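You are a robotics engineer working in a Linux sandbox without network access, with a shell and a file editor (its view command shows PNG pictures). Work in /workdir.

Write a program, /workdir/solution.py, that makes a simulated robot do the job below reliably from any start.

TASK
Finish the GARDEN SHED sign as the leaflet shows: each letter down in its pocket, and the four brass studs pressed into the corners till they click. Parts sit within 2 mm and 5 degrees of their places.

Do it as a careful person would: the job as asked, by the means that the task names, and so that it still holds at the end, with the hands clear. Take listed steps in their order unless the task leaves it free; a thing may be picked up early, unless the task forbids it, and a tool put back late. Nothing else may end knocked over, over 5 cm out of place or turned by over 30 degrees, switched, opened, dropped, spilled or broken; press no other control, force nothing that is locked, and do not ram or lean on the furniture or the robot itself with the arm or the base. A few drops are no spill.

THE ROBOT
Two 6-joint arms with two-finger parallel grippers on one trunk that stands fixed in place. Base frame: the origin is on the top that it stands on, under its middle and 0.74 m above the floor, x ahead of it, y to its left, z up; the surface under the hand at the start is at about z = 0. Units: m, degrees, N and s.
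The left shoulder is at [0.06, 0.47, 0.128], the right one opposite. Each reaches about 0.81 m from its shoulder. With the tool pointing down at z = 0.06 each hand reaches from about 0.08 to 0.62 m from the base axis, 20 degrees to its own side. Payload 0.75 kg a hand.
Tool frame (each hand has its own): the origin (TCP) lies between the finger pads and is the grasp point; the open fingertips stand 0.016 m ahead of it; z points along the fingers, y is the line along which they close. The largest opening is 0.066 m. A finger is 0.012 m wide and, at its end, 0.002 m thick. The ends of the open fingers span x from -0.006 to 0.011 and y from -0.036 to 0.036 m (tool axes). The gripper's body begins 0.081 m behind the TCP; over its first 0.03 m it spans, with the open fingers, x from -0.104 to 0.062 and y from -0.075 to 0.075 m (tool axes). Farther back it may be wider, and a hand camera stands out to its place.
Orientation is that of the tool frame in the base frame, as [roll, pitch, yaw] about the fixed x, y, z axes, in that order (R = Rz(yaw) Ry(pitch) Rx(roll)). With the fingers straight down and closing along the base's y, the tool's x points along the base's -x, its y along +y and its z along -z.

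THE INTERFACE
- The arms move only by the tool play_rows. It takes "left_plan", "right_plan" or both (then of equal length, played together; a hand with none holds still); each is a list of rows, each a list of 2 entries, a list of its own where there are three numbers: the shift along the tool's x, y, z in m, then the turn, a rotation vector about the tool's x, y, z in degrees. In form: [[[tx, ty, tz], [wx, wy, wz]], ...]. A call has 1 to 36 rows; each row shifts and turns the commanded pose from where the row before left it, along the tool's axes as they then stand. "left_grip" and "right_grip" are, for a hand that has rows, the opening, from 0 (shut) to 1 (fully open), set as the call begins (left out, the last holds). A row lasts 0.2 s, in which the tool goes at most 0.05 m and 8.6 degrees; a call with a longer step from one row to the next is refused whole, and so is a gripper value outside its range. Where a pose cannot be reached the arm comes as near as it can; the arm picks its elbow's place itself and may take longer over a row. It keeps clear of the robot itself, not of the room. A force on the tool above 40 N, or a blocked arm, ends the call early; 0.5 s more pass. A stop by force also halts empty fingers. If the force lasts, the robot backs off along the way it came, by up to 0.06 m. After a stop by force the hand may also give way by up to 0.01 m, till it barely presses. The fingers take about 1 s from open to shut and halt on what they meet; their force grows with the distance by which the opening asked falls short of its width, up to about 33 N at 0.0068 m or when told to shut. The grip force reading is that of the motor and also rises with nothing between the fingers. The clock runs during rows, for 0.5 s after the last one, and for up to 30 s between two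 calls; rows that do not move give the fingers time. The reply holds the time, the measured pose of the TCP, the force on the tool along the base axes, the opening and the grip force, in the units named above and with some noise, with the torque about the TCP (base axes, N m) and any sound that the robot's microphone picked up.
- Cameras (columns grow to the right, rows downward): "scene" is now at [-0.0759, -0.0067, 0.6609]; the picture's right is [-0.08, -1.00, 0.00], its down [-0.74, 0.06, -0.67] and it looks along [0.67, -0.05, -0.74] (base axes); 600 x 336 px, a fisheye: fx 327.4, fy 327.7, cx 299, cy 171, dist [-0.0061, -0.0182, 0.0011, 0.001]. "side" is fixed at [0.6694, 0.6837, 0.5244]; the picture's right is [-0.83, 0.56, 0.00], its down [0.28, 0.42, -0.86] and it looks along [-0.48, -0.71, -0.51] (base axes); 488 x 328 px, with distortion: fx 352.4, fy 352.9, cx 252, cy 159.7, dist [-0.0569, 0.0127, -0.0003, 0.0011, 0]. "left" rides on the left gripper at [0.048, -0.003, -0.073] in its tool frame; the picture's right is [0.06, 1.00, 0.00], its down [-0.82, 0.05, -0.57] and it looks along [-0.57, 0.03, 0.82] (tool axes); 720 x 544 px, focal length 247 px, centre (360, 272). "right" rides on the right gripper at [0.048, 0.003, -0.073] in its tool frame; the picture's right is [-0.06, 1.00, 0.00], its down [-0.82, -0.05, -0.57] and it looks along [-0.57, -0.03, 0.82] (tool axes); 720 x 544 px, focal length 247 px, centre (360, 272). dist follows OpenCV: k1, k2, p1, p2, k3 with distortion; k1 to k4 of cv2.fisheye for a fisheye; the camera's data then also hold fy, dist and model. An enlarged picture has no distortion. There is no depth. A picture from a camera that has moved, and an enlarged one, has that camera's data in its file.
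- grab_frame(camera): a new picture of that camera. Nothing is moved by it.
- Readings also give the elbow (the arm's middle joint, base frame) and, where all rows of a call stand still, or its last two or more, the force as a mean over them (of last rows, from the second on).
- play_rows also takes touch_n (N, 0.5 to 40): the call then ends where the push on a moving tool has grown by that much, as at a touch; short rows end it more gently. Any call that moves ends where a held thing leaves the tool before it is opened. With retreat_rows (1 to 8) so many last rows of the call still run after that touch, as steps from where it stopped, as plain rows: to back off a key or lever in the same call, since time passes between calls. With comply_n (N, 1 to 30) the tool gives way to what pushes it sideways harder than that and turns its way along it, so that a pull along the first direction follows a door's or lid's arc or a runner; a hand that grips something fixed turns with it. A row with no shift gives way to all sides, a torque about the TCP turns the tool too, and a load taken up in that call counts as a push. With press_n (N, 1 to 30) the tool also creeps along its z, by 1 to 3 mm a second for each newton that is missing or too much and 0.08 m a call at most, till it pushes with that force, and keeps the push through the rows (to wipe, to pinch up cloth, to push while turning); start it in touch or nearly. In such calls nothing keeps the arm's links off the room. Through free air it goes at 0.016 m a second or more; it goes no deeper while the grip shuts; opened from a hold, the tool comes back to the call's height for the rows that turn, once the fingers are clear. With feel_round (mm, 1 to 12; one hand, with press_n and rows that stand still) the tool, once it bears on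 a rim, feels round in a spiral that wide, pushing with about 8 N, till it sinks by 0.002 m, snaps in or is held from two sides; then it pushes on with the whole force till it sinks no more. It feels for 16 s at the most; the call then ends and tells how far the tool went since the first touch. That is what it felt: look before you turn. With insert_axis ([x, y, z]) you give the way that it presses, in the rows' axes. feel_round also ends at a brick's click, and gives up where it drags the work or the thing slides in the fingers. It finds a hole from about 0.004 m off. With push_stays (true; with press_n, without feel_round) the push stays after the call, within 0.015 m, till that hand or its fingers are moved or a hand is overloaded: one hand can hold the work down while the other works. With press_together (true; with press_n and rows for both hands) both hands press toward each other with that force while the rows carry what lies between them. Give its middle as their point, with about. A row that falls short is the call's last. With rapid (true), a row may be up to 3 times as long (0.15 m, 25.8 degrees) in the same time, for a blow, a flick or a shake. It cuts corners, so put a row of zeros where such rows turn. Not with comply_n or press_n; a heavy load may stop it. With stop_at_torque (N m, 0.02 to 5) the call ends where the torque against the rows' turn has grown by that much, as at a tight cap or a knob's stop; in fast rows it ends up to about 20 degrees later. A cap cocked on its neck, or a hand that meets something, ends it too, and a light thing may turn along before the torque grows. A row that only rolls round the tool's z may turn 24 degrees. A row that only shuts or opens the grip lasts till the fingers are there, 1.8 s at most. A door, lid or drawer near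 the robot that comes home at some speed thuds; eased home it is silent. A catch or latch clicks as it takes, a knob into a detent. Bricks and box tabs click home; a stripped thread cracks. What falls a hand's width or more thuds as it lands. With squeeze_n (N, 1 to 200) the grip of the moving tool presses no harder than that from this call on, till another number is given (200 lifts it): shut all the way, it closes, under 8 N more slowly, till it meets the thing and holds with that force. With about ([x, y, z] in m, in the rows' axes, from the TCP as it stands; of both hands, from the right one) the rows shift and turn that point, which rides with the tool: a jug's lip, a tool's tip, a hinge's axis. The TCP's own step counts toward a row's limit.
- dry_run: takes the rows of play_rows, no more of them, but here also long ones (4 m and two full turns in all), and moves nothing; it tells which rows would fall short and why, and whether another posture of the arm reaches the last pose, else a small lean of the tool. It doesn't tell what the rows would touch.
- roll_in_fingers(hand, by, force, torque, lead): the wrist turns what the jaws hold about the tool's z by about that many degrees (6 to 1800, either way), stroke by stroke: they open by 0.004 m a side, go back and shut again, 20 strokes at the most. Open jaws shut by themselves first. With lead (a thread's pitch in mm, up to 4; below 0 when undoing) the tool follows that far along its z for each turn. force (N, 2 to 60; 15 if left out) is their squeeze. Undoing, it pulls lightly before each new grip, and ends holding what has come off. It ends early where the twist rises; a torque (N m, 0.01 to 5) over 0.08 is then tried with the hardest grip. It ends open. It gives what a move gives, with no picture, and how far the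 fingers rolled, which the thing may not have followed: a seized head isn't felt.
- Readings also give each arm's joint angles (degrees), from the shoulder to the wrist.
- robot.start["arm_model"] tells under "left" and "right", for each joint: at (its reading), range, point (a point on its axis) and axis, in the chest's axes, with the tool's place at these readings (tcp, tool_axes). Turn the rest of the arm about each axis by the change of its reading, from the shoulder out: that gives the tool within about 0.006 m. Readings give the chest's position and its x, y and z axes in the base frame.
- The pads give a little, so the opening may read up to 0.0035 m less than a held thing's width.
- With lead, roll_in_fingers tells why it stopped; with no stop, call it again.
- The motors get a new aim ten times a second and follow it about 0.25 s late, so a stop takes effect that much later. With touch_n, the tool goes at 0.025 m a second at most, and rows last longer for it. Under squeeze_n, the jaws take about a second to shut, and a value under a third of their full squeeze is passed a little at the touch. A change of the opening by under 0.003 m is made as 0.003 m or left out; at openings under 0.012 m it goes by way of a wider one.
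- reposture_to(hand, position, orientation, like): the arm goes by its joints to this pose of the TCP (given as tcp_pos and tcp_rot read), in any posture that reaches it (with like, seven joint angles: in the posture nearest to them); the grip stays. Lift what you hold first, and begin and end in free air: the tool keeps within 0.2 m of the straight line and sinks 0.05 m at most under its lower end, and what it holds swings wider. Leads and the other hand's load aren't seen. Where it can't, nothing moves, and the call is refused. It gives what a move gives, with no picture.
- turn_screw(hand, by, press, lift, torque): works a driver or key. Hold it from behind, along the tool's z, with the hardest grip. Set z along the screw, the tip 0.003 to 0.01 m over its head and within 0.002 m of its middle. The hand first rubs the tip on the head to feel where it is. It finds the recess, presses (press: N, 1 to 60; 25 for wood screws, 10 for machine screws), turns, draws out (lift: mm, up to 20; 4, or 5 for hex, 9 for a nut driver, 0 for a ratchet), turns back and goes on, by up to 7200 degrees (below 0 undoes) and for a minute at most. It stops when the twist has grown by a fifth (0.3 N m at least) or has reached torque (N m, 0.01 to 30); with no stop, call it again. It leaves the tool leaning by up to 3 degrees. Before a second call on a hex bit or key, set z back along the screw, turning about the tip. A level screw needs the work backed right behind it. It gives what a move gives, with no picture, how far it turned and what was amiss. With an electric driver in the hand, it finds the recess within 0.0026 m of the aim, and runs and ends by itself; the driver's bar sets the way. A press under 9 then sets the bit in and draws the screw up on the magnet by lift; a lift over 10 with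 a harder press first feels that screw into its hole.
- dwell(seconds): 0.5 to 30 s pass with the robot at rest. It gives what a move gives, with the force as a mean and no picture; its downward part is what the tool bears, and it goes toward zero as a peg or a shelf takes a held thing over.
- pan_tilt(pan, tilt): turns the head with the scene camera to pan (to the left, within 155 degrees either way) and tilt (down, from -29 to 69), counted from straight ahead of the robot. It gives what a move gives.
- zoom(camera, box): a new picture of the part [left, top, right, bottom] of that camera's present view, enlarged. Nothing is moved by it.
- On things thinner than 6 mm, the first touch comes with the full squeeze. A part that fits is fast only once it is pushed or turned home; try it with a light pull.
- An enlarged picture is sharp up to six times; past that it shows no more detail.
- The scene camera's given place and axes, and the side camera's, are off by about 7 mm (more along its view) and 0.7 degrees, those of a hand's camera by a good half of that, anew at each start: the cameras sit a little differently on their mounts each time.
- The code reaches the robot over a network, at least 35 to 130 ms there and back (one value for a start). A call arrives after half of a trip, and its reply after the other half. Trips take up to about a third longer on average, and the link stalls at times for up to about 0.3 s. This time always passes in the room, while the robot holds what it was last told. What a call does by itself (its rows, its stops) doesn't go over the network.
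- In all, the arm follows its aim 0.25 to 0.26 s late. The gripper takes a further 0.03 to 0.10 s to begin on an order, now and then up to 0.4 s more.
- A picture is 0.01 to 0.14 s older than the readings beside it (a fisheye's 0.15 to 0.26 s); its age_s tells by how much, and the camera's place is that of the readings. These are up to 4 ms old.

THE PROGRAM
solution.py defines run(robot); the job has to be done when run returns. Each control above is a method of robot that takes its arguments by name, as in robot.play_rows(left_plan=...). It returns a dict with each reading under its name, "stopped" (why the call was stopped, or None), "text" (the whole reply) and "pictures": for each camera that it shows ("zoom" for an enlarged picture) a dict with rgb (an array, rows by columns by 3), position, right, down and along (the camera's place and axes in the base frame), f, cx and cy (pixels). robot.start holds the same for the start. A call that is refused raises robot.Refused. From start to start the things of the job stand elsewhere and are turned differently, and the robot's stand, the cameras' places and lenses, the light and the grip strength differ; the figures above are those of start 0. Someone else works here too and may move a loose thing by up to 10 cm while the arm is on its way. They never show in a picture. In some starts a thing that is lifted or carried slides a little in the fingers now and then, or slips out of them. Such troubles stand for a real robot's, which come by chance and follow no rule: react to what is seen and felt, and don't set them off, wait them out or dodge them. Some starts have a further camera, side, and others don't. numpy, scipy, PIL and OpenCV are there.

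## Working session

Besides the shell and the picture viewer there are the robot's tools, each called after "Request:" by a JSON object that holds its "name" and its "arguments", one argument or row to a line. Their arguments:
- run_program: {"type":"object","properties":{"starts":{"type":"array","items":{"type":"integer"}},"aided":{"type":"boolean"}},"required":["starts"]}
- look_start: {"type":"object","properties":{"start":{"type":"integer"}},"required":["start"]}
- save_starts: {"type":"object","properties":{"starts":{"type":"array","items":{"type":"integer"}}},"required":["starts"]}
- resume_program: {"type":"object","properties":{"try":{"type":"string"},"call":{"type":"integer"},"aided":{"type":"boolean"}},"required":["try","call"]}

Start 0 reads:
time_s: 0.0
left_tcp_pos: [0.3232, 0.1456, 0.2191]
left_tcp_rot: [179.3, -0.5, 179.9]
left_force: [0.0, 0.6, -1.0]
left_torque: [0.0, 0.01, 0.0]
left_opening: 0.066
left_gripper_force: 0.0
left_joint angles: [51.0, 12.1, 0.0, 76.1, 0.0, 92.8, 50.8]
left_elbow: [0.1359, 0.3761, 0.4089]
right_tcp_pos: [0.2759, -0.0903, 0.2185]
right_tcp_rot: [-179.3, -0.4, -180.0]
right_force: [-0.4, 0.1, 0.4]
right_torque: [0.02, -0.04, -0.01]
right_opening: 0.066
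right_gripper_force: 0.1
right_joint angles: [60.4, 16.1, 0.0, 70.3, 0.0, 94.4, 60.3]
right_elbow: [0.1289, -0.3481, 0.4]
chest position: [-0.0002, 0.0002, 0.1279]
chest axes: [[1.0, 0.0, 0.0], [0.0, 1.0, 0.0], [0.0, 0.0, 1.0]]
head pan, tilt: [-4.6, 47.9]
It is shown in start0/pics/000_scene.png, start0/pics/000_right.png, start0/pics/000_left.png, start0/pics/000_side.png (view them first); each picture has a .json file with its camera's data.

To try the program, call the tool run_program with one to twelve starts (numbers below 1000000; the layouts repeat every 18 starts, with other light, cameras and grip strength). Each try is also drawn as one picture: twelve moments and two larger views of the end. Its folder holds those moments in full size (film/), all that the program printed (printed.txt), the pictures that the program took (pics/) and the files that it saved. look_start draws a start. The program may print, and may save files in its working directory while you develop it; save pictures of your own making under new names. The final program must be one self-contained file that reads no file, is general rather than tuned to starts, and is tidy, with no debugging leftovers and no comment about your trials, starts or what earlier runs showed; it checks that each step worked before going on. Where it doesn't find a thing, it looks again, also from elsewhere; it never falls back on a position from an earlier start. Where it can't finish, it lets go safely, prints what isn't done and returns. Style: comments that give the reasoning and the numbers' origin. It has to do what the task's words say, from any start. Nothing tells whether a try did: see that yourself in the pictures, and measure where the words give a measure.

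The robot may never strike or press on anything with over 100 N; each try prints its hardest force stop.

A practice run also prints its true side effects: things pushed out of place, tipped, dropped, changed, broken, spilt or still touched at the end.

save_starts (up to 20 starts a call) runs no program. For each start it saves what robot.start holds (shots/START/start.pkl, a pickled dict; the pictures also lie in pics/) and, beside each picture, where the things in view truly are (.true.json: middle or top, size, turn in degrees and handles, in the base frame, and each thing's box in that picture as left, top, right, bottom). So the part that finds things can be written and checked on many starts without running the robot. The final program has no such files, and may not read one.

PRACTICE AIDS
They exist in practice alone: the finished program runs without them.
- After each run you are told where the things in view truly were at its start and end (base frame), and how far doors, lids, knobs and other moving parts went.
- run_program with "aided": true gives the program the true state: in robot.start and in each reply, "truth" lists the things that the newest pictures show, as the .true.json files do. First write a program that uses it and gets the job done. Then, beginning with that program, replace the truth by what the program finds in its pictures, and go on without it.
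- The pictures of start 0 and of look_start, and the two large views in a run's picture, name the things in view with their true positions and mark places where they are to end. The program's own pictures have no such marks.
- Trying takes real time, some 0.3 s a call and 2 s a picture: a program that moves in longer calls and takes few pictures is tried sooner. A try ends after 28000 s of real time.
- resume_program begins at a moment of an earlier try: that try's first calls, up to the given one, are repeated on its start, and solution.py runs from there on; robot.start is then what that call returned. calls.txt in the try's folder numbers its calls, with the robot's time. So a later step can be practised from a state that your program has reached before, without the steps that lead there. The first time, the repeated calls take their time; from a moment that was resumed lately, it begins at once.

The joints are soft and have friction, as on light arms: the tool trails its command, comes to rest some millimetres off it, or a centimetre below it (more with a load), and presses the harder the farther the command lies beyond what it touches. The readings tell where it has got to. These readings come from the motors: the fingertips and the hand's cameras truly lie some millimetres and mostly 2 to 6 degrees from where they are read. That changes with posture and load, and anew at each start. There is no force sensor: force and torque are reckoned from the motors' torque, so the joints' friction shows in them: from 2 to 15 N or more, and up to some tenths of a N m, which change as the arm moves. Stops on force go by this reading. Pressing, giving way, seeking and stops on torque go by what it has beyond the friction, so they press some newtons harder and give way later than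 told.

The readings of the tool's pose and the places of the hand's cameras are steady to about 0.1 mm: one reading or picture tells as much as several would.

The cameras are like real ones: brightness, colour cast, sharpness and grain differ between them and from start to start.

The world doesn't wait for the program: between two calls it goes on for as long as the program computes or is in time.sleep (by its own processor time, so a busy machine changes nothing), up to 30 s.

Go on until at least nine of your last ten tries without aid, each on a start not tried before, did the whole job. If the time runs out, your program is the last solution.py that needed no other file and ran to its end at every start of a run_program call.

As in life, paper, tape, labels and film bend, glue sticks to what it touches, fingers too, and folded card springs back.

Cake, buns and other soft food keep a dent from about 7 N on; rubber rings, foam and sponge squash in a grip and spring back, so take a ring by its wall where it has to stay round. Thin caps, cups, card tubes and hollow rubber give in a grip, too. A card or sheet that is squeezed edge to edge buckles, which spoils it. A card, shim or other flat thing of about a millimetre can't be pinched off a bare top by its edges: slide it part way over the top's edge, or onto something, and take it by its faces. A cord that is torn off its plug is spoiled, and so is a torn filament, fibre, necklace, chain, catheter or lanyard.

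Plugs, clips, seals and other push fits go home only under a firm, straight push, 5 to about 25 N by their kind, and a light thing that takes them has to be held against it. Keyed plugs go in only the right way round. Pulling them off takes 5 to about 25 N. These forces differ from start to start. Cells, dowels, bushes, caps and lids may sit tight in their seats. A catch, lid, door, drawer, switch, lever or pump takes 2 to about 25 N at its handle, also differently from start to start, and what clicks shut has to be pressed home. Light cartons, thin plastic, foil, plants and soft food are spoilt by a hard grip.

```bash
cd /workdir; ls -laR . | head -50; for f in start0/pics/*.json; do echo $f; cat $f; echo; done; nproc; free -g; python3 -c "import cv2, scipy, numpy; print(cv2.__version__, scipy.__version__, numpy.__version__)"; pip list 2>/dev/null
```

```text
.:
total 16
drwxr-xr-x  4 agent agent 4096 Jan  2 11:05 .
drwxr-xr-x 22 root  root  4096 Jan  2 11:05 ..
drwxr-xr-x  2 agent agent 4096 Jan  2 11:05 pics
drwxr-xr-x  3 agent agent 4096 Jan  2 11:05 start0

./pics:
total 8
drwxr-xr-x 2 agent agent 4096 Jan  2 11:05 .
drwxr-xr-x 4 agent agent 4096 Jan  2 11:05 ..

./start0:
total 12
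drwxr-xr-x 3 agent agent 4096 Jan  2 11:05 .
drwxr-xr-x 4 agent agent 4096 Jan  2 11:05 ..
drwxr-xr-x 2 agent agent 4096 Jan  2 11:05 pics

./start0/pics:
total 1528
drwxr-xr-x 2 agent agent   4096 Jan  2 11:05 .
drwxr-xr-x 3 agent agent   4096 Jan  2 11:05 ..
-rw-r--r-- 1 agent agent    198 Jan  1  1970 000_left.json
-rw-r--r-- 1 agent agent 556468 Jan  1  1970 000_left.png
-rw-r--r-- 1 agent agent    200 Jan  1  1970 000_right.json
-rw-r--r-- 1 agent agent 461132 Jan  1  1970 000_right.png
-rw-r--r-- 1 agent agent    276 Jan  1  1970 000_scene.json
-rw-r--r-- 1 agent agent 256232 Jan  1  1970 000_scene.png
-rw-r--r-- 1 agent agent    275 Jan  1  1970 000_side.json
-rw-r--r-- 1 agent agent 260530 Jan  1  1970 000_side.png
start0/pics/000_left.json
{"position": [0.2762, 0.1415, 0.2923], "right": [-0.0595, 0.9981, 0.0128], "down": [0.8225, 0.0418, 0.5673], "along": [0.5657, 0.0444, -0.8234], "f": 247.3, "cx": 360.0, "cy": 272.0, "age_s": 0.035}
start0/pics/000_right.json
{"position": [0.2291, -0.088, 0.2916], "right": [0.0575, 0.9983, -0.0122], "down": [0.8215, -0.0403, 0.5689], "along": [0.5674, -0.0428, -0.8223], "f": 247.3, "cx": 360.0, "cy": 272.0, "age_s": 0.038}
start0/pics/000_scene.json
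{"position": [-0.0759, -0.0067, 0.6609], "right": [-0.0795, -0.9968, 0.0], "down": [-0.7396, 0.059, -0.6705], "along": [0.6684, -0.0533, -0.7419], "f": 327.4, "cx": 299.0, "cy": 171.0, "fy": 327.7, "dist": [-0.0061, -0.0182, 0.0011, 0.001], "model": "fisheye", "age_s": 0.196}
start0/pics/000_side.json
{"position": [0.6694, 0.6837, 0.5244], "right": [-0.8307, 0.5567, 0.0], "down": [0.2834, 0.423, -0.8607], "along": [-0.4791, -0.715, -0.5091], "f": 352.4, "cx": 252.0, "cy": 159.7, "fy": 352.9, "dist": [-0.0569, 0.0127, -0.0003, 0.0011, 0], "model": "radial", "age_s": 0.047}
2
               total        used        free      shared  buff/cache   available
Mem:               3           0           3           0           0           3
Swap:              0           0           0
4.12.0 1.16.1 2.3.5
```

View /workdir/start0/pics/000_scene.png

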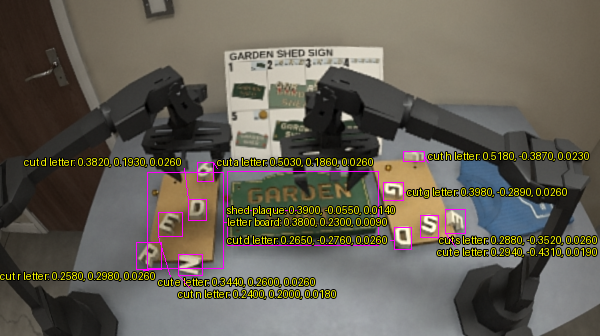

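View /workdir/start0/pics/000_right.png

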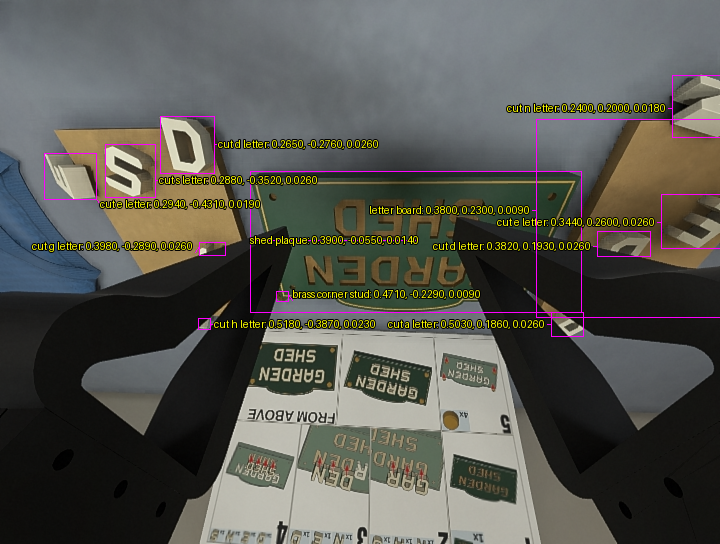

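View /workdir/start0/pics/000_left.png

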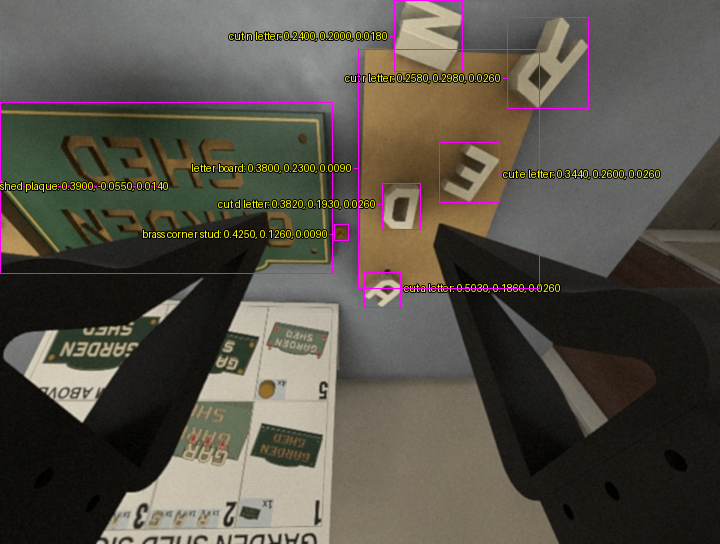

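View /workdir/start0/pics/000_side.png

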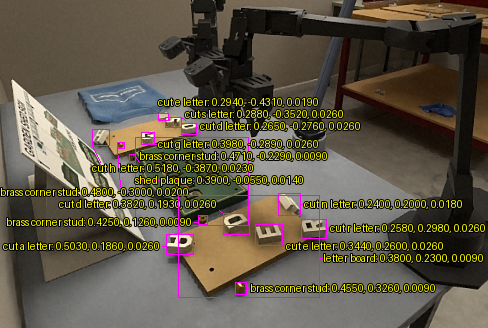

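Request:
{"name": "save_starts", "arguments": {
  "starts": [0,1,2,3,4,5,6,7,8,9,10,11,12,13,14,15,16,17]
}}

```text
shots/0: start.pkl, pics/000_scene.true.json, pics/000_right.true.json, pics/000_left.true.json, pics/000_side.true.json
shots/1: start.pkl, pics/000_scene.true.json, pics/000_right.true.json, pics/000_left.true.json, pics/000_side.true.json
shots/2: start.pkl, pics/000_scene.true.json, pics/000_right.true.json, pics/000_left.true.json, pics/000_side.true.json
shots/3: start.pkl, pics/000_scene.true.json, pics/000_right.true.json, pics/000_left.true.json, pics/000_side.true.json
shots/4: start.pkl, pics/000_scene.true.json, pics/000_right.true.json, pics/000_left.true.json, pics/000_side.true.json
shots/5: start.pkl, pics/000_scene.true.json, pics/000_right.true.json, pics/000_left.true.json, pics/000_side.true.json
shots/6: start.pkl, pics/000_scene.true.json, pics/000_right.true.json, pics/000_left.true.json, pics/000_side.true.json
shots/7: start.pkl, pics/000_scene.true.json, pics/000_right.true.json, pics/000_left.true.json, pics/000_side.true.json
shots/8: start.pkl, pics/000_scene.true.json, pics/000_right.true.json, pics/000_left.true.json, pics/000_side.true.json
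shots/9: start.pkl, pics/000_scene.true.json, pics/000_right.true.json, pics/000_left.true.json, pics/000_side.true.json
shots/10: start.pkl, pics/000_scene.true.json, pics/000_right.true.json, pics/000_left.true.json, pics/000_side.true.json
shots/11: start.pkl, pics/000_scene.true.json, pics/000_right.true.json, pics/000_left.true.json, pics/000_side.true.json
shots/12: start.pkl, pics/000_scene.true.json, pics/000_right.true.json, pics/000_left.true.json, pics/000_side.true.json
shots/13: start.pkl, pics/000_scene.true.json, pics/000_right.true.json, pics/000_left.true.json, pics/000_side.true.json
shots/14: start.pkl, pics/000_scene.true.json, pics/000_right.true.json, pics/000_left.true.json, pics/000_side.true.json
shots/15: start.pkl, pics/000_scene.true.json, pics/000_right.true.json, pics/000_left.true.json, pics/000_side.true.json
shots/16: start.pkl, pics/000_scene.true.json, pics/000_right.true.json, pics/000_left.true.json, pics/000_side.true.json
shots/17: start.pkl, pics/000_scene.true.json, pics/000_right.true.json, pics/000_left.true.json, pics/000_side.true.json
```

```bash
cd /workdir; ls shots/0 shots/0/pics; cat shots/0/pics/000_scene.true.json; echo; cat shots/0/pics/000_side.true.json; python3 -c "
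import pickle
s=pickle.load(open('shots/0/start.pkl','rb'))
for k,v in s.items():
    if k=='pictures':
        for c,p in v.items(): print(c,{a:(b if a!='rgb' else b.shape) for a,b in p.items()})
    else: print(k,':',v)
"
```

```text
shots/0:
pics
start.pkl

shots/0/pics:
000_left.json
000_left.png
000_left.true.json
000_right.json
000_right.png
000_right.true.json
000_scene.json
000_scene.png
000_scene.true.json
000_side.json
000_side.png
000_side.true.json
{"time_s": 0.0, "things": [{"name": "shed plaque", "centre": [0.39, -0.055, 0.014], "size": [0.336, 0.188, 0.027], "yaw": -90.0, "tilt": 0, "foot_top_z": [0.0, 0.027], "box": [227, 171, 378, 245]}, {"name": "cut g letter", "centre": [0.398, -0.289, 0.026], "size": [0.034, 0.046, 0.018], "yaw": 163.0, "tilt": 0, "foot_top_z": [0.017, 0.035], "box": [383, 182, 403, 200]}, {"name": "cut a letter", "centre": [0.503, 0.186, 0.026], "size": [0.034, 0.046, 0.018], "yaw": 51.0, "tilt": 0, "foot_top_z": [0.017, 0.035], "box": [197, 162, 213, 181]}, {"name": "cut r letter", "centre": [0.258, 0.298, 0.026], "size": [0.034, 0.046, 0.018], "yaw": -117.0, "tilt": 0, "foot_top_z": [0.017, 0.035], "box": [136, 242, 161, 269]}, {"name": "cut d letter", "centre": [0.265, -0.276, 0.026], "size": [0.034, 0.046, 0.018], "yaw": 81.0, "tilt": 0, "foot_top_z": [0.017, 0.035], "box": [394, 227, 411, 249]}, {"name": "cut e letter", "centre": [0.344, 0.26, 0.026], "size": [0.034, 0.046, 0.018], "yaw": -112.0, "tilt": 0, "foot_top_z": [0.017, 0.035], "box": [158, 212, 182, 236]}, {"name": "cut n letter", "centre": [0.24, 0.2, 0.018], "size": [0.034, 0.046, 0.018], "yaw": 166.0, "tilt": 44, "foot_top_z": [0.0, 0.036], "box": [178, 254, 202, 275]}, {"name": "cut s letter", "centre": [0.288, -0.352, 0.026], "size": [0.034, 0.046, 0.018], "yaw":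 -121.0, "tilt": 0, "foot_top_z": [0.017, 0.035], "box": [420, 215, 438, 237]}, {"name": "cut h letter", "centre": [0.518, -0.387, 0.023], "size": [0.034, 0.046, 0.018], "yaw": 116.0, "tilt": 34, "foot_top_z": [-0.001, 0.046], "box": [403, 151, 424, 161]}, {"name": "cut e letter", "centre": [0.294, -0.431, 0.019], "size": [0.034, 0.046, 0.018], "yaw": 164.0, "tilt": 31, "foot_top_z": [0.0, 0.039], "box": [445, 209, 465, 233]}, {"name": "cut d letter", "centre": [0.382, 0.193, 0.026], "size": [0.034, 0.046, 0.018], "yaw": -92.0, "tilt": 0, "foot_top_z": [0.017, 0.035], "box": [188, 199, 206, 220]}, {"name": "brass corner stud", "centre": [0.455, 0.326, 0.009], "size": [0.018, 0.018, 0.018], "yaw": -179.0, "tilt": 90, "foot_top_z": [-0.003, 0.021]}, {"name": "brass corner stud", "centre": [0.425, 0.126, 0.009], "size": [0.018, 0.018, 0.018], "yaw": 171.0, "tilt": 180, "foot_top_z": [0.0, 0.019]}, {"name": "brass corner stud", "centre": [0.48, -0.3, 0.02], "size": [0.018, 0.018, 0.018], "yaw": -90.0, "tilt": 0, "foot_top_z": [0.011, 0.029]}, {"name": "brass corner stud", "centre": [0.471, -0.229, 0.009], "size": [0.018, 0.018, 0.018], "yaw": 28.0, "tilt": 180, "foot_top_z": [0.0, 0.019]}, {"name": "letter board", "centre": [0.38, 0.23, 0.009], "size": [0.16, 0.26, 0.017], "yaw": -90.0, "tilt": 0, "foot_top_z": [0.0, 0.017], "box": [147, 172, 223, 268]}]}
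{"time_s": 0.0, "things": [{"name": "shed plaque", "centre": [0.39, -0.055, 0.014], "size": [0.336, 0.188, 0.027], "yaw": -90.0, "tilt": 0, "foot_top_z": [0.0, 0.027], "box": [135, 137, 248, 225]}, {"name": "cut g letter", "centre": [0.398, -0.289, 0.026], "size": [0.034, 0.046, 0.018], "yaw": 163.0, "tilt": 0, "foot_top_z": [0.017, 0.035], "box": [141, 132, 154, 144]}, {"name": "cut a letter", "centre": [0.503, 0.186, 0.026], "size": [0.034, 0.046, 0.018], "yaw": 51.0, "tilt": 0, "foot_top_z": [0.017, 0.035], "box": [166, 234, 193, 254]}, {"name": "cut r letter", "centre": [0.258, 0.298, 0.026], "size": [0.034, 0.046, 0.018], "yaw": -117.0, "tilt": 0, "foot_top_z": [0.017, 0.035], "box": [301, 219, 326, 238]}, {"name": "cut d letter", "centre": [0.265, -0.276, 0.026], "size": [0.034, 0.046, 0.018], "yaw": 81.0, "tilt": 0, "foot_top_z": [0.017, 0.035], "box": [181, 123, 196, 134]}, {"name": "cut e letter", "centre": [0.344, 0.26, 0.026], "size": [0.034, 0.046, 0.018], "yaw": -112.0, "tilt": 0, "foot_top_z": [0.017, 0.035], "box": [255, 224, 282, 245]}, {"name": "cut n letter", "centre": [0.24, 0.2, 0.018], "size": [0.034, 0.046, 0.018], "yaw": 166.0, "tilt": 44, "foot_top_z": [0.0, 0.036], "box": [278, 193, 300, 215]}, {"name": "cut s letter", "centre": [0.288, -0.352, 0.026], "size": [0.034, 0.046, 0.018], "yaw": -121.0, "tilt": 0, "foot_top_z": [0.017, 0.035], "box": [165, 117, 181, 127]}, {"name": "cut h letter", "centre": [0.518, -0.387, 0.023], "size": [0.034, 0.046, 0.018], "yaw": 116.0, "tilt": 34, "foot_top_z": [-0.001, 0.046], "box": [92, 129, 109, 145]}, {"name": "cut e letter", "centre": [0.294, -0.431, 0.019], "size": [0.034, 0.046, 0.018], "yaw": 164.0, "tilt": 31, "foot_top_z": [0.0, 0.039], "box": [158, 113, 168, 120]}, {"name": "cut d letter", "centre": [0.382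, 0.193, 0.026], "size": [0.034, 0.046, 0.018], "yaw": -92.0, "tilt": 0, "foot_top_z": [0.017, 0.035], "box": [223, 213, 249, 234]}, {"name": "brass corner stud", "centre": [0.455, 0.326, 0.009], "size": [0.018, 0.018, 0.018], "yaw": -179.0, "tilt": 90, "foot_top_z": [-0.003, 0.021], "box": [235, 282, 246, 294]}, {"name": "brass corner stud", "centre": [0.425, 0.126, 0.009], "size": [0.018, 0.018, 0.018], "yaw": 171.0, "tilt": 180, "foot_top_z": [0.0, 0.019], "box": [198, 215, 207, 224]}, {"name": "brass corner stud", "centre": [0.48, -0.3, 0.02], "size": [0.018, 0.018, 0.018], "yaw": -90.0, "tilt": 0, "foot_top_z": [0.011, 0.029], "box": [117, 142, 124, 148]}, {"name": "brass corner stud", "centre": [0.471, -0.229, 0.009], "size": [0.018, 0.018, 0.018], "yaw": 28.0, "tilt": 180, "foot_top_z": [0.0, 0.019], "box": [129, 154, 135, 161]}, {"name": "letter board", "centre": [0.38, 0.23, 0.009], "size": [0.16, 0.26, 0.017], "yaw": -90.0, "tilt": 0, "foot_top_z": [0.0, 0.017], "box": [178, 195, 319, 297]}]}stopped : None
text : time_s: 0.0
left_tcp_pos: [0.3232, 0.1456, 0.2191]
left_tcp_rot: [179.3, -0.5, 179.9]
left_force: [0.0, 0.6, -1.0]
left_torque: [0.0, 0.01, 0.0]
left_opening: 0.066
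left_gripper_force: 0.0
left_joint angles: [51.0, 12.1, 0.0, 76.1, 0.0, 92.8, 50.8]
left_elbow: [0.1359, 0.3761, 0.4089]
right_tcp_pos: [0.2759, -0.0903, 0.2185]
right_tcp_rot: [-179.3, -0.4, -180.0]
right_force: [-0.4, 0.1, 0.4]
right_torque: [0.02, -0.04, -0.01]
right_opening: 0.066
right_gripper_force: 0.1
right_joint angles: [60.4, 16.1, 0.0, 70.3, 0.0, 94.4, 60.3]
right_elbow: [0.1289, -0.3481, 0.4]
chest position: [-0.0002, 0.0002, 0.1279]
chest axes: [[1.0, 0.0, 0.0], [0.0, 1.0, 0.0], [0.0, 0.0, 1.0]]
head pan, tilt: [-4.6, 47.9]
time_s : 0.0
left_tcp_pos : [0.3232, 0.1456, 0.2191]
left_tcp_rot : [179.3, -0.5, 179.9]
left_force : [0.0, 0.6, -1.0]
left_torque : [0.0, 0.01, 0.0]
left_opening : 0.066
left_gripper_force : 0.0
left_joint angles : [51.0, 12.1, 0.0, 76.1, 0.0, 92.8, 50.8]
left_elbow : [0.1359, 0.3761, 0.4089]
right_tcp_pos : [0.2759, -0.0903, 0.2185]
right_tcp_rot : [-179.3, -0.4, -180.0]
right_force : [-0.4, 0.1, 0.4]
right_torque : [0.02, -0.04, -0.01]
right_opening : 0.066
right_gripper_force : 0.1
right_joint angles : [60.4, 16.1, 0.0, 70.3, 0.0, 94.4, 60.3]
right_elbow : [0.1289, -0.3481, 0.4]
chest position : [-0.0002, 0.0002, 0.1279]
chest axes : [[1.0, 0.0, 0.0], [0.0, 1.0, 0.0], [0.0, 0.0, 1.0]]
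head pan, tilt : [-4.6, 47.9]
scene {'position': array([-0.0759, -0.0067,  0.6609]), 'right': array([-0.0795, -0.9968,  0.    ]), 'down': array([-0.7396,  0.059 , -0.6705]), 'along': array([ 0.6684, -0.0533, -0.7419]), 'f': 327.4, 'cx': 299.0, 'cy': 171.0, 'fy': 327.7, 'dist': array([-0.0061, -0.0182,  0.0011,  0.001 ]), 'model': 'fisheye', 'age_s': 0.196, 'rgb': (336, 600, 3)}
right {'position': array([ 0.2291, -0.088 ,  0.2916]), 'right': array([ 0.0575,  0.9983, -0.0122]), 'down': array([ 0.8215, -0.0403,  0.5689]), 'along': array([ 0.5674, -0.0428, -0.8223]), 'f': 247.3, 'cx': 360.0, 'cy': 272.0, 'age_s': 0.038, 'rgb': (544, 720, 3)}
left {'position': array([0.2762, 0.1415, 0.2923]), 'right': array([-0.0595,  0.9981,  0.0128]), 'down': array([0.8225, 0.0418, 0.5673]), 'along': array([ 0.5657,  0.0444, -0.8234]), 'f': 247.3, 'cx': 360.0, 'cy': 272.0, 'age_s': 0.035, 'rgb': (544, 720, 3)}
side {'position': array([0.6694, 0.6837, 0.5244]), 'right': array([-0.8307,  0.5567,  0.    ]), 'down': array([ 0.2834,  0.423 , -0.8607]), 'along': array([-0.4791, -0.715 , -0.5091]), 'f': 352.4, 'cx': 252.0, 'cy': 159.7, 'fy': 352.9, 'dist': array([-0.0569,  0.0127, -0.0003,  0.0011,  0.    ]), 'model': 'radial', 'age_s': 0.047, 'rgb': (328, 488, 3)}
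arm_model : {'left': {'at': [50.95, 12.05, 0.0, 76.06, 0.04, 92.76, 50.82], 'range': [[-175.0, 175.0], [-104.0, 70.0], [0.0, 0.0], [2.0, 178.0], [-175.0, 175.0], [-105.0, 126.0], [-175.0, 175.0]], 'point': [[0.06, 0.47, -0.048], [0.06, 0.47, 0.0], [0.06, 0.47, 0.0], [0.1361, 0.3761, 0.281], [0.2621, 0.2209, 0.2876], [0.325, 0.1433, 0.2909], [0.324, 0.1445, 0.1861]], 'axis': [[0.0, 0.0, -1.0], [0.7766, 0.6299, 0.0], [0.0, 0.0, 0.0], [0.7766, 0.6299, 0.0], [-0.6296, 0.7762, -0.033], [0.7767, 0.6299, -0.0007], [0.0101, -0.0114, 0.9999]], 'slides': [False, False, False, False, False, False, False], 'tcp': [0.3231, 0.1455, 0.0912], 'tool_axes': [[-1.0, 0.0015, 0.0094], [0.0016, 0.9999, 0.0114], [-0.0093, 0.0114, -0.9999]]}, 'right': {'at': [60.37, 16.11, 0.0, 70.33, 0.05, 94.41, 60.29], 'range': [[-175.0, 175.0], [-104.0, 70.0], [0.0, 0.0], [2.0, 178.0], [-175.0, 175.0], [-105.0, 126.0], [-175.0, 175.0]], 'point': [[0.06, -0.47, -0.048], [0.06, -0.47, 0.0], [0.06, -0.47, 0.0], [0.1295, -0.3479, 0.2717], [0.2282, -0.1744, 0.2841], [0.2775, -0.0877, 0.2903], [0.2767, -0.089, 0.1856]], 'axis': [[0.0, 0.0, 1.0], [-0.8692, 0.4945, 0.0], [0.0, 0.0, 0.0], [-0.8692, 0.4945, 0.0], [0.4935, 0.8675, 0.0621], [-0.8692, 0.4944, 0.0008], [-0.0081, -0.0125, -0.9999]], 'slides': [False, False, False, False, False, False, False], 'tcp': [0.276, -0.0902, 0.0906], 'tool_axes': [[-1.0, -0.0006, 0.0073], [-0.0007, 0.9999, -0.0125], [-0.0073, -0.0125, -0.9999]]}}
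```

```bash
cd /workdir; mkdir -p tools v; cat > tools/truth.py <<'E'
import json,glob,sys
def truth(s):
    out=[]
    for f in sorted(glob.glob(f'/workdir/shots/{s}/pics/*.true.json')):
        for t in json.load(open(f))['things']:
            t={k:v for k,v in t.items() if k!='box'}
            if t not in out: out.append(t)
    return out
if __name__=='__main__':
    for s in sys.argv[1:]:
        print('== start',s)
        for t in sorted(truth(s),key=lambda t:t['name']):
            print('  %-18s'%t['name'],t['centre'],'yaw',t['yaw'],'tilt',t['tilt'],t['foot_top_z'], t['size'] if 'cut' not in t['name'] and 'stud' not in t['name'] else '', {k:v for k,v in t.items() if k not in('name','centre','yaw','tilt','foot_top_z','size')} or '')
E
python3 tools/truth.py 0 1 2 3 4 5 6 7 8
```

```text
== start 0
  brass corner stud  [0.455, 0.326, 0.009] yaw -179.0 tilt 90 [-0.003, 0.021]  
  brass corner stud  [0.425, 0.126, 0.009] yaw 171.0 tilt 180 [0.0, 0.019]  
  brass corner stud  [0.48, -0.3, 0.02] yaw -90.0 tilt 0 [0.011, 0.029]  
  brass corner stud  [0.471, -0.229, 0.009] yaw 28.0 tilt 180 [0.0, 0.019]  
  cut a letter       [0.503, 0.186, 0.026] yaw 51.0 tilt 0 [0.017, 0.035]  
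  cut d letter       [0.265, -0.276, 0.026] yaw 81.0 tilt 0 [0.017, 0.035]  
  cut d letter       [0.382, 0.193, 0.026] yaw -92.0 tilt 0 [0.017, 0.035]  
  cut e letter       [0.344, 0.26, 0.026] yaw -112.0 tilt 0 [0.017, 0.035]  
  cut e letter       [0.294, -0.431, 0.019] yaw 164.0 tilt 31 [0.0, 0.039]  
  cut g letter       [0.398, -0.289, 0.026] yaw 163.0 tilt 0 [0.017, 0.035]  
  cut h letter       [0.518, -0.387, 0.023] yaw 116.0 tilt 34 [-0.001, 0.046]  
  cut n letter       [0.24, 0.2, 0.018] yaw 166.0 tilt 44 [0.0, 0.036]  
  cut r letter       [0.258, 0.298, 0.026] yaw -117.0 tilt 0 [0.017, 0.035]  
  cut s letter       [0.288, -0.352, 0.026] yaw -121.0 tilt 0 [0.017, 0.035]  
  letter board       [0.38, 0.23, 0.009] yaw -90.0 tilt 0 [0.0, 0.017] [0.16, 0.26, 0.017] 
  shed plaque        [0.39, -0.055, 0.014] yaw -90.0 tilt 0 [0.0, 0.027] [0.336, 0.188, 0.027] 
== start 1
  brass corner stud  [0.48, 0.27, 0.02] yaw -90.0 tilt 0 [0.011, 0.029]  
  brass corner stud  [0.546, 0.296, 0.009] yaw 56.0 tilt 180 [0.0, 0.019]  
  brass corner stud  [0.48, -0.3, 0.02] yaw -90.0 tilt 0 [0.011, 0.029]  
  brass corner stud  [0.496, -0.43, 0.009] yaw -122.0 tilt 0 [0.0, 0.019]  
  cut a letter       [0.367, 0.297, 0.026] yaw 10.0 tilt 0 [0.017, 0.035]  
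  cut d letter       [0.432, -0.34, 0.026] yaw -96.0 tilt 0 [0.017, 0.035]  
  cut d letter       [0.477, 0.203, 0.026] yaw -2.0 tilt 0 [0.017, 0.035]  
  cut e letter       [0.418, 0.155, 0.026] yaw 109.0 tilt 0 [0.017, 0.035]  
  cut e letter       [0.3, -0.401, 0.026] yaw 21.0 tilt 0 [0.017, 0.035]  
  cut g letter       [0.386, -0.277, 0.026] yaw 17.0 tilt 0 [0.017, 0.035]  
  cut h letter       [0.372, -0.405, 0.026] yaw 25.0 tilt 0 [0.017, 0.035]  
  cut n letter       [0.327, 0.2, 0.026] yaw 115.0 tilt 0 [0.017, 0.035]  
  cut r letter       [0.268, 0.306, 0.026] yaw -18.0 tilt 0 [0.017, 0.035]  
  cut s letter       [0.26, -0.275, 0.026] yaw 148.0 tilt 0 [0.017, 0.035]  
  letter board       [0.38, 0.23, 0.009] yaw -90.0 tilt 0 [0.0, 0.017] [0.16, 0.26, 0.017] 
  shed plaque        [0.345, -0.057, 0.014] yaw 18.0 tilt 0 [0.0, 0.027] [0.336, 0.188, 0.027] 
== start 2
  brass corner stud  [0.489, 0.359, 0.009] yaw -172.0 tilt 90 [-0.003, 0.021]  
  brass corner stud  [0.48, 0.19, 0.02] yaw -90.0 tilt 0 [0.011, 0.029]  
  brass corner stud  [0.48, -0.3, 0.02] yaw -90.0 tilt 0 [0.011, 0.029]  
  brass corner stud  [0.542, -0.263, 0.009] yaw -69.0 tilt 180 [0.0, 0.019]  
  cut a letter       [0.339, 0.294, 0.026] yaw 176.0 tilt 0 [0.017, 0.035]  
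  cut d letter       [0.429, -0.291, 0.026] yaw -148.0 tilt 0 [0.017, 0.035]  
  cut d letter       [0.432, 0.23, 0.026] yaw -104.0 tilt 0 [0.017, 0.035]  
  cut e letter       [0.261, 0.235, 0.026] yaw -61.0 tilt 0 [0.017, 0.035]  
  cut e letter       [0.466, -0.364, 0.026] yaw 65.0 tilt 0 [0.017, 0.035]  
  cut g letter       [0.497, -0.434, 0.017] yaw 90.0 tilt 40 [0.0, 0.035]  
  cut h letter       [0.297, -0.238, 0.017] yaw -67.0 tilt 90 [0.0, 0.034]  
  cut n letter       [0.244, 0.143, 0.021] yaw -43.0 tilt 38 [0.0, 0.042]  
  cut r letter       [0.269, 0.318, 0.022] yaw -41.0 tilt 33 [-0.001, 0.045]  
  cut s letter       [0.285, -0.403, 0.026] yaw -124.0 tilt 0 [0.017, 0.035]  
  letter board       [0.38, 0.23, 0.009] yaw -90.0 tilt 0 [0.0, 0.017] [0.16, 0.26, 0.017] 
  shed plaque        [0.36, -0.101, 0.014] yaw 5.0 tilt 0 [0.0, 0.027] [0.336, 0.188, 0.027] 
== start 3
  brass corner stud  [0.48, 0.32, 0.02] yaw -90.0 tilt 0 [0.011, 0.029]  
  brass corner stud  [0.558, 0.288, 0.009] yaw 89.0 tilt 90 [-0.001, 0.019]  
  brass corner stud  [0.355, -0.403, 0.009] yaw -95.0 tilt 180 [0.0, 0.019]  
  cut a letter       [0.366, 0.356, 0.026] yaw -135.0 tilt 0 [0.017, 0.035]  
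  cut d letter       [0.346, -0.315, 0.026] yaw -172.0 tilt 0 [0.017, 0.035]  
  cut d letter       [0.462, 0.27, 0.026] yaw 133.0 tilt 0 [0.017, 0.035]  
  cut e letter       [0.299, 0.304, 0.026] yaw -173.0 tilt 0 [0.017, 0.035]  
  cut e letter       [0.283, -0.334, 0.026] yaw -92.0 tilt 0 [0.017, 0.035]  
  cut g letter       [0.343, -0.213, 0.026] yaw 104.0 tilt 0 [0.017, 0.035]  
  cut h letter       [0.413, -0.234, 0.026] yaw -101.0 tilt 0 [0.017, 0.035]  
  cut n letter       [0.301, 0.236, 0.026] yaw 91.0 tilt 0 [0.017, 0.035]  
  cut r letter       [0.288, 0.372, 0.02] yaw -177.0 tilt 32 [0.0, 0.04]  
  cut s letter       [0.255, -0.228, 0.026] yaw -53.0 tilt 0 [0.017, 0.035]  
  letter board       [0.38, 0.28, 0.009] yaw -90.0 tilt 0 [0.0, 0.017] [0.16, 0.26, 0.017] 
  shed plaque        [0.422, 0.004, 0.014] yaw -85.0 tilt 0 [0.0, 0.027] [0.336, 0.188, 0.027] 
  spelling board     [0.371, -0.291, 0.009] yaw -88.0 tilt 0 [0.0, 0.017] [0.16, 0.26, 0.017] 
== start 4
  brass corner stud  [0.463, 0.353, 0.02] yaw -85.0 tilt 0 [0.011, 0.029]  
  brass corner stud  [0.47, 0.274, 0.02] yaw -85.0 tilt 0 [0.011, 0.029]  
  brass corner stud  [0.556, -0.356, 0.009] yaw -124.0 tilt 90 [-0.003, 0.021]  
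  brass corner stud  [0.48, -0.33, 0.02] yaw -90.0 tilt 0 [0.011, 0.029]  
  cut a letter       [0.348, 0.343, 0.026] yaw -97.0 tilt 0 [0.017, 0.035]  
  cut d letter       [0.43, -0.188, 0.017] yaw -99.0 tilt 90 [0.0, 0.034]  
  cut d letter       [0.419, 0.309, 0.026] yaw -99.0 tilt 0 [0.017, 0.035]  
  cut e letter       [0.36, 0.264, 0.026] yaw -71.0 tilt 0 [0.017, 0.035]  
  cut e letter       [0.29, -0.33, 0.026] yaw -94.0 tilt 0 [0.017, 0.035]  
  cut g letter       [0.389, -0.397, 0.017] yaw -51.0 tilt 90 [0.0, 0.034]  
  cut h letter       [0.433, -0.282, 0.026] yaw 5.0 tilt 0 [0.017, 0.035]  
  cut n letter       [0.248, 0.282, 0.026] yaw -99.0 tilt 0 [0.017, 0.035]  
  cut r letter       [0.266, 0.351, 0.026] yaw 41.0 tilt 0 [0.017, 0.035]  
  cut s letter       [0.273, -0.198, 0.02] yaw 140.0 tilt 34 [-0.003, 0.043]  
  letter board       [0.367, 0.304, 0.009] yaw -85.0 tilt 0 [0.0, 0.017] [0.16, 0.26, 0.017] 
  shed plaque        [0.354, -0.016, 0.014] yaw -169.0 tilt 0 [0.0, 0.027] [0.336, 0.188, 0.027] 
== start 5
  brass corner stud  [0.48, 0.267, 0.02] yaw -91.0 tilt 0 [0.011, 0.029]  
  brass corner stud  [0.358, 0.09, 0.008] yaw -132.0 tilt 48 [-0.007, 0.024]  
  brass corner stud  [0.438, -0.478, 0.008] yaw 5.0 tilt 48 [-0.005, 0.022]  
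  brass corner stud  [0.48, -0.38, 0.02] yaw -90.0 tilt 0 [0.011, 0.029]  
  cut a letter       [0.384, 0.296, 0.026] yaw -30.0 tilt 0 [0.017, 0.035]  
  cut d letter       [0.433, -0.284, 0.026] yaw -132.0 tilt 0 [0.017, 0.035]  
  cut d letter       [0.43, 0.182, 0.026] yaw 6.0 tilt 0 [0.017, 0.035]  
  cut e letter       [0.368, 0.19, 0.026] yaw -77.0 tilt 0 [0.017, 0.035]  
  cut e letter       [0.273, -0.351, 0.026] yaw -62.0 tilt 0 [0.017, 0.035]  
  cut g letter       [0.363, -0.264, 0.026] yaw -25.0 tilt 0 [0.017, 0.035]  
  cut h letter       [0.37, -0.38, 0.026] yaw -79.0 tilt 0 [0.017, 0.035]  
  cut n letter       [0.262, 0.213, 0.026] yaw 148.0 tilt 0 [0.017, 0.035]  
  cut r letter       [0.276, 0.302, 0.026] yaw 16.0 tilt 0 [0.017, 0.035]  
  cut s letter       [0.298, -0.281, 0.026] yaw 95.0 tilt 0 [0.017, 0.035]  
  letter board       [0.379, 0.23, 0.009] yaw -91.0 tilt 0 [0.0, 0.017] [0.16, 0.26, 0.017] 
  shed plaque        [0.336, -0.068, 0.014] yaw 17.0 tilt 0 [0.0, 0.027] [0.336, 0.188, 0.027] 
== start 6
  brass corner stud  [0.456, 0.342, 0.009] yaw -101.0 tilt 180 [0.0, 0.019]  
  brass corner stud  [0.472, 0.118, 0.009] yaw 46.0 tilt 180 [0.0, 0.019]  
  brass corner stud  [0.493, -0.302, 0.02] yaw -92.0 tilt 0 [0.011, 0.029]  
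  brass corner stud  [0.433, -0.251, 0.008] yaw -78.0 tilt 48 [-0.005, 0.022]  
  cut a letter       [0.428, 0.263, 0.026] yaw 21.0 tilt 0 [0.017, 0.035]  
  cut d letter       [0.444, -0.418, 0.026] yaw -171.0 tilt 0 [0.017, 0.035]  
  cut d letter       [0.507, 0.231, 0.026] yaw -91.0 tilt 0 [0.017, 0.035]  
  cut e letter       [0.372, 0.157, 0.026] yaw -129.0 tilt 0 [0.017, 0.035]  
  cut e letter       [0.295, -0.425, 0.022] yaw 17.0 tilt 32 [0.0, 0.044]  
  cut g letter       [0.367, -0.272, 0.026] yaw -150.0 tilt 0 [0.017, 0.035]  
  cut h letter       [0.381, -0.378, 0.026] yaw -81.0 tilt 0 [0.017, 0.035]  
  cut n letter       [0.367, 0.266, 0.026] yaw 91.0 tilt 0 [0.017, 0.035]  
  cut r letter       [0.237, 0.3, 0.018] yaw 161.0 tilt 45 [0.0, 0.036]  
  cut s letter       [0.272, -0.259, 0.026] yaw -17.0 tilt 0 [0.017, 0.035]  
  letter board       [0.38, 0.23, 0.009] yaw -90.0 tilt 0 [0.0, 0.017] [0.16, 0.26, 0.017] 
  shed plaque        [0.41, -0.06, 0.014] yaw -90.0 tilt 0 [0.0, 0.027] [0.336, 0.188, 0.027] 
== start 7
  brass corner stud  [0.464, 0.32, 0.009] yaw -29.0 tilt 0 [0.0, 0.019]  
  brass corner stud  [0.519, 0.146, 0.009] yaw 73.0 tilt 0 [0.0, 0.019]  
  cut a letter       [0.403, 0.227, 0.026] yaw -130.0 tilt 0 [0.017, 0.035]  
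  cut d letter       [0.449, -0.294, 0.026] yaw 49.0 tilt 0 [0.017, 0.035]  
  cut d letter       [0.432, 0.158, 0.026] yaw 152.0 tilt 0 [0.017, 0.035]  
  cut e letter       [0.369, 0.157, 0.026] yaw -165.0 tilt 0 [0.017, 0.035]  
  cut e letter       [0.409, -0.393, 0.026] yaw -71.0 tilt 0 [0.017, 0.035]  
  cut g letter       [0.384, -0.246, 0.019] yaw 1.0 tilt 30 [0.0, 0.039]  
  cut h letter       [0.534, -0.258, 0.017] yaw 1.0 tilt 90 [0.0, 0.034]  
  cut n letter       [0.288, 0.141, 0.022] yaw 19.0 tilt 32 [0.0, 0.044]  
  cut r letter       [0.237, 0.241, 0.02] yaw -90.0 tilt 32 [0.0, 0.04]  
  cut s letter       [0.299, -0.275, 0.026] yaw 78.0 tilt 0 [0.017, 0.035]  
  leaflet            [0.65, 0.008, 0.133] yaw -91.0 tilt 0 [0.0, 0.265] [0.42, 0.193, 0.265] 
  letter board       [0.38, 0.23, 0.009] yaw -90.0 tilt 0 [0.0, 0.017] [0.16, 0.26, 0.017] 
  shed plaque        [0.346, -0.069, 0.014] yaw 177.0 tilt 0 [0.0, 0.027] [0.336, 0.188, 0.027] 
  spelling board     [0.38, -0.34, 0.009] yaw -90.0 tilt 0 [0.0, 0.017] [0.16, 0.26, 0.017] 
== start 8
  brass corner stud  [0.415, 0.246, 0.009] yaw -97.0 tilt 0 [0.0, 0.019]  
  brass corner stud  [0.325, 0.247, 0.009] yaw 98.0 tilt 0 [0.0, 0.019]  
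  brass corner stud  [0.48, -0.2, 0.02] yaw -90.0 tilt 0 [0.011, 0.029]  
  brass corner stud  [0.549, -0.209, 0.009] yaw 116.0 tilt 180 [0.0, 0.019]  
  cut a letter       [0.365, 0.314, 0.026] yaw -155.0 tilt 0 [0.017, 0.035]  
  cut d letter       [0.348, -0.244, 0.026] yaw -73.0 tilt 0 [0.017, 0.035]  
  cut d letter       [0.256, 0.382, 0.026] yaw 73.0 tilt 0 [0.017, 0.035]  
  cut e letter       [0.48, 0.429, 0.019] yaw -172.0 tilt 29 [0.0, 0.038]  
  cut e letter       [0.338, -0.314, 0.026] yaw 162.0 tilt 0 [0.017, 0.035]  
  cut g letter       [0.274, -0.222, 0.026] yaw 17.0 tilt 0 [0.017, 0.035]  
  cut h letter       [0.42, -0.306, 0.026] yaw 19.0 tilt 0 [0.017, 0.035]  
  cut n letter       [0.278, 0.304, 0.026] yaw -40.0 tilt 0 [0.017, 0.035]  
  cut r letter       [0.518, 0.25, 0.018] yaw 117.0 tilt 44 [0.0, 0.036]  
  cut s letter       [0.266, -0.146, 0.017] yaw 90.0 tilt 39 [0.0, 0.035]  
  letter board       [0.38, 0.335, 0.009] yaw -90.0 tilt 0 [0.0, 0.017] [0.16, 0.26, 0.017] 
  shed plaque        [0.361, 0.026, 0.014] yaw 6.0 tilt 0 [0.0, 0.027] [0.336, 0.188, 0.027] 
```

```bash
cd /workdir; python3 tools/truth.py 9 10 11 12 13 14 15 16 17; python3 -c "
import pickle,cv2,numpy as np
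ims=[]
for s in range(18):
    st=pickle.load(open(f'shots/{s}/start.pkl','rb'))
    im=st['pictures']['scene']['rgb'][:,:,::-1].copy()
    cv2.putText(im,str(s),(5,25),0,1,(0,255,255),2)
    ims.append(im)
    print(s,st['left_tcp_pos'],st['right_tcp_pos'],st['head pan, tilt'],st['pictures']['scene']['position'],list(st['pictures']))
for k in range(2):
    cv2.imwrite(f'v/scenes{k}.png',np.vstack([np.hstack(ims[k*9+i*3:k*9+i*3+3]) for i in range(3)]))
"
```

```text
== start 9
  brass corner stud  [0.556, 0.283, 0.009] yaw -93.0 tilt 90 [-0.004, 0.022]  
  brass corner stud  [0.489, 0.117, 0.009] yaw -79.0 tilt 180 [0.0, 0.019]  
  brass corner stud  [0.254, -0.251, 0.009] yaw -92.0 tilt 0 [0.0, 0.019]  
  brass corner stud  [0.48, -0.38, 0.02] yaw -90.0 tilt 0 [0.011, 0.029]  
  cut a letter       [0.362, 0.276, 0.026] yaw -105.0 tilt 0 [0.017, 0.035]  
  cut d letter       [0.362, -0.32, 0.026] yaw -90.0 tilt 0 [0.017, 0.035]  
  cut d letter       [0.425, 0.261, 0.026] yaw 176.0 tilt 0 [0.017, 0.035]  
  cut e letter       [0.382, 0.16, 0.026] yaw -19.0 tilt 0 [0.017, 0.035]  
  cut e letter       [0.28, -0.402, 0.026] yaw 39.0 tilt 0 [0.017, 0.035]  
  cut g letter       [0.47, -0.432, 0.018] yaw -90.0 tilt 43 [0.0, 0.036]  
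  cut h letter       [0.373, -0.418, 0.026] yaw 56.0 tilt 0 [0.017, 0.035]  
  cut n letter       [0.253, 0.22, 0.026] yaw 65.0 tilt 0 [0.017, 0.035]  
  cut r letter       [0.282, 0.28, 0.026] yaw -88.0 tilt 0 [0.017, 0.035]  
  cut s letter       [0.499, -0.28, 0.026] yaw 165.0 tilt 0 [0.017, 0.035]  
  letter board       [0.375, 0.235, 0.009] yaw -93.0 tilt 0 [0.0, 0.017] [0.16, 0.26, 0.017] 
  shed plaque        [0.418, -0.062, 0.014] yaw -92.0 tilt 0 [0.0, 0.027] [0.336, 0.188, 0.027] 
== start 10
0 [0.3232, 0.1456, 0.2191] [0.2759, -0.0903, 0.2185] [-4.6, 47.9] [-0.0759 -0.0067  0.6609] ['scene', 'right', 'left', 'side']
1 [0.3585, 0.2159, 0.2212] [0.3467, -0.0729, 0.219] [14.2, 68.8] [-0.103   0.0144  0.6345] ['scene', 'right', 'left', 'side']
2 [0.3694, 0.1967, 0.2208] [0.3283, -0.1334, 0.2686] [1.4, 37.5] [-0.0669  0.0023  0.677 ] ['scene', 'right', 'left', 'side']
3 [0.3815, 0.2884, 0.2491] [0.2893, -0.0222, 0.2186] [-20.2, 60.4] [-0.0941 -0.0243  0.644 ] ['scene', 'right', 'left', 'side']
4 [0.3112, 0.2802, 0.3313] [0.2865, -0.0465, 0.2719] [-0.1, 68.8] [-1.011e-01 -1.000e-04  6.346e-01] ['scene', 'right', 'left', 'side']
5 [0.3255, 0.1406, 0.2204] [0.3428, -0.0884, 0.2196] [-25.9, 60.6] [-0.0971 -0.0306  0.6437] ['scene', 'right', 'left', 'side']
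6 [0.3232, 0.1464, 0.2203] [0.2802, -0.0761, 0.2617] [-10.9, 35.8] [-0.0656 -0.0182  0.6786] ['scene', 'right', 'left', 'side']
7 [0.3367, 0.1108, 0.2206] [0.3311, -0.1263, 0.2491] [-25.3, 55.2] [-0.0908 -0.0327  0.6506] ['scene', 'right', 'left', 'side']
8 [0.3174, 0.2736, 0.3153] [0.2824, -0.0664, 0.2766] [-7.1, 51.8] [-0.0802 -0.0099  0.6553] ['scene', 'right', 'left', 'side']
9 [0.3146, 0.1643, 0.2698] [0.2791, -0.0804, 0.2746] [-0.2, 42.6] [-7.080e-02 -2.000e-04  6.689e-01] ['scene', 'right', 'left', 'side']
10 [0.2983, 0.329, 0.2871] [0.3956, -0.4694, 0.2038] [27.9, 63.5] [-0.1015  0.031   0.6403] ['scene', 'right', 'left', 'side']
11 [0.3097, 0.1723, 0.2643] [0.3347, -0.1155, 0.2187] [18.1, 48.1] [-0.08    0.0261  0.6606] ['scene', 'right', 'left', 'side']
12 [0.365, 0.2048, 0.2209] [0.3309, -0.1262, 0.2507] [-6.6, 68.4] [-0.101  -0.0069  0.6349] ['scene', 'right', 'left', 'side']
13 [0.3608, 0.2126, 0.22] [0.3366, -0.1097, 0.2185] [3.1, 41.1] [-0.0697  0.0049  0.6713] ['scene', 'right', 'left', 'side']
14 [0.328, 0.1361, 0.257] [0.3267, -0.1372, 0.2202] [-8.8, 58.9] [-0.0887 -0.0111  0.6459] ['scene', 'right', 'left', 'side']
15 [0.3157, 0.2759, 0.3233] [0.29, -0.0114, 0.2193] [5.1, 62.9] [-0.0933  0.0059  0.641 ] ['scene', 'right', 'left', 'side']
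16 [0.3319, 0.1238, 0.2205] [0.3308, -0.1267, 0.2199] [1.9, 63.4] [-0.0937  0.0021  0.6404] ['scene', 'right', 'left', 'side']
17 [0.3192, 0.1536, 0.2202] [0.3413, -0.0925, 0.2206] [-10.6, 55.5] [-0.0851 -0.014   0.6502] ['scene', 'right', 'left', 'side']Traceback (most recent call last):
  File "/workdir/tools/truth.py", line 13, in <module>
    print('  %-18s'%t['name'],t['centre'],'yaw',t['yaw'],'tilt',t['tilt'],t['foot_top_z'], t['size'] if 'cut' not in t['name'] and 'stud' not in t['name'] else '', {k:v for k,v in t.items() if k not in('name','centre','yaw','tilt','foot_top_z','size')} or '')
                                                ~^^^^^^^
KeyError: 'yaw'
```

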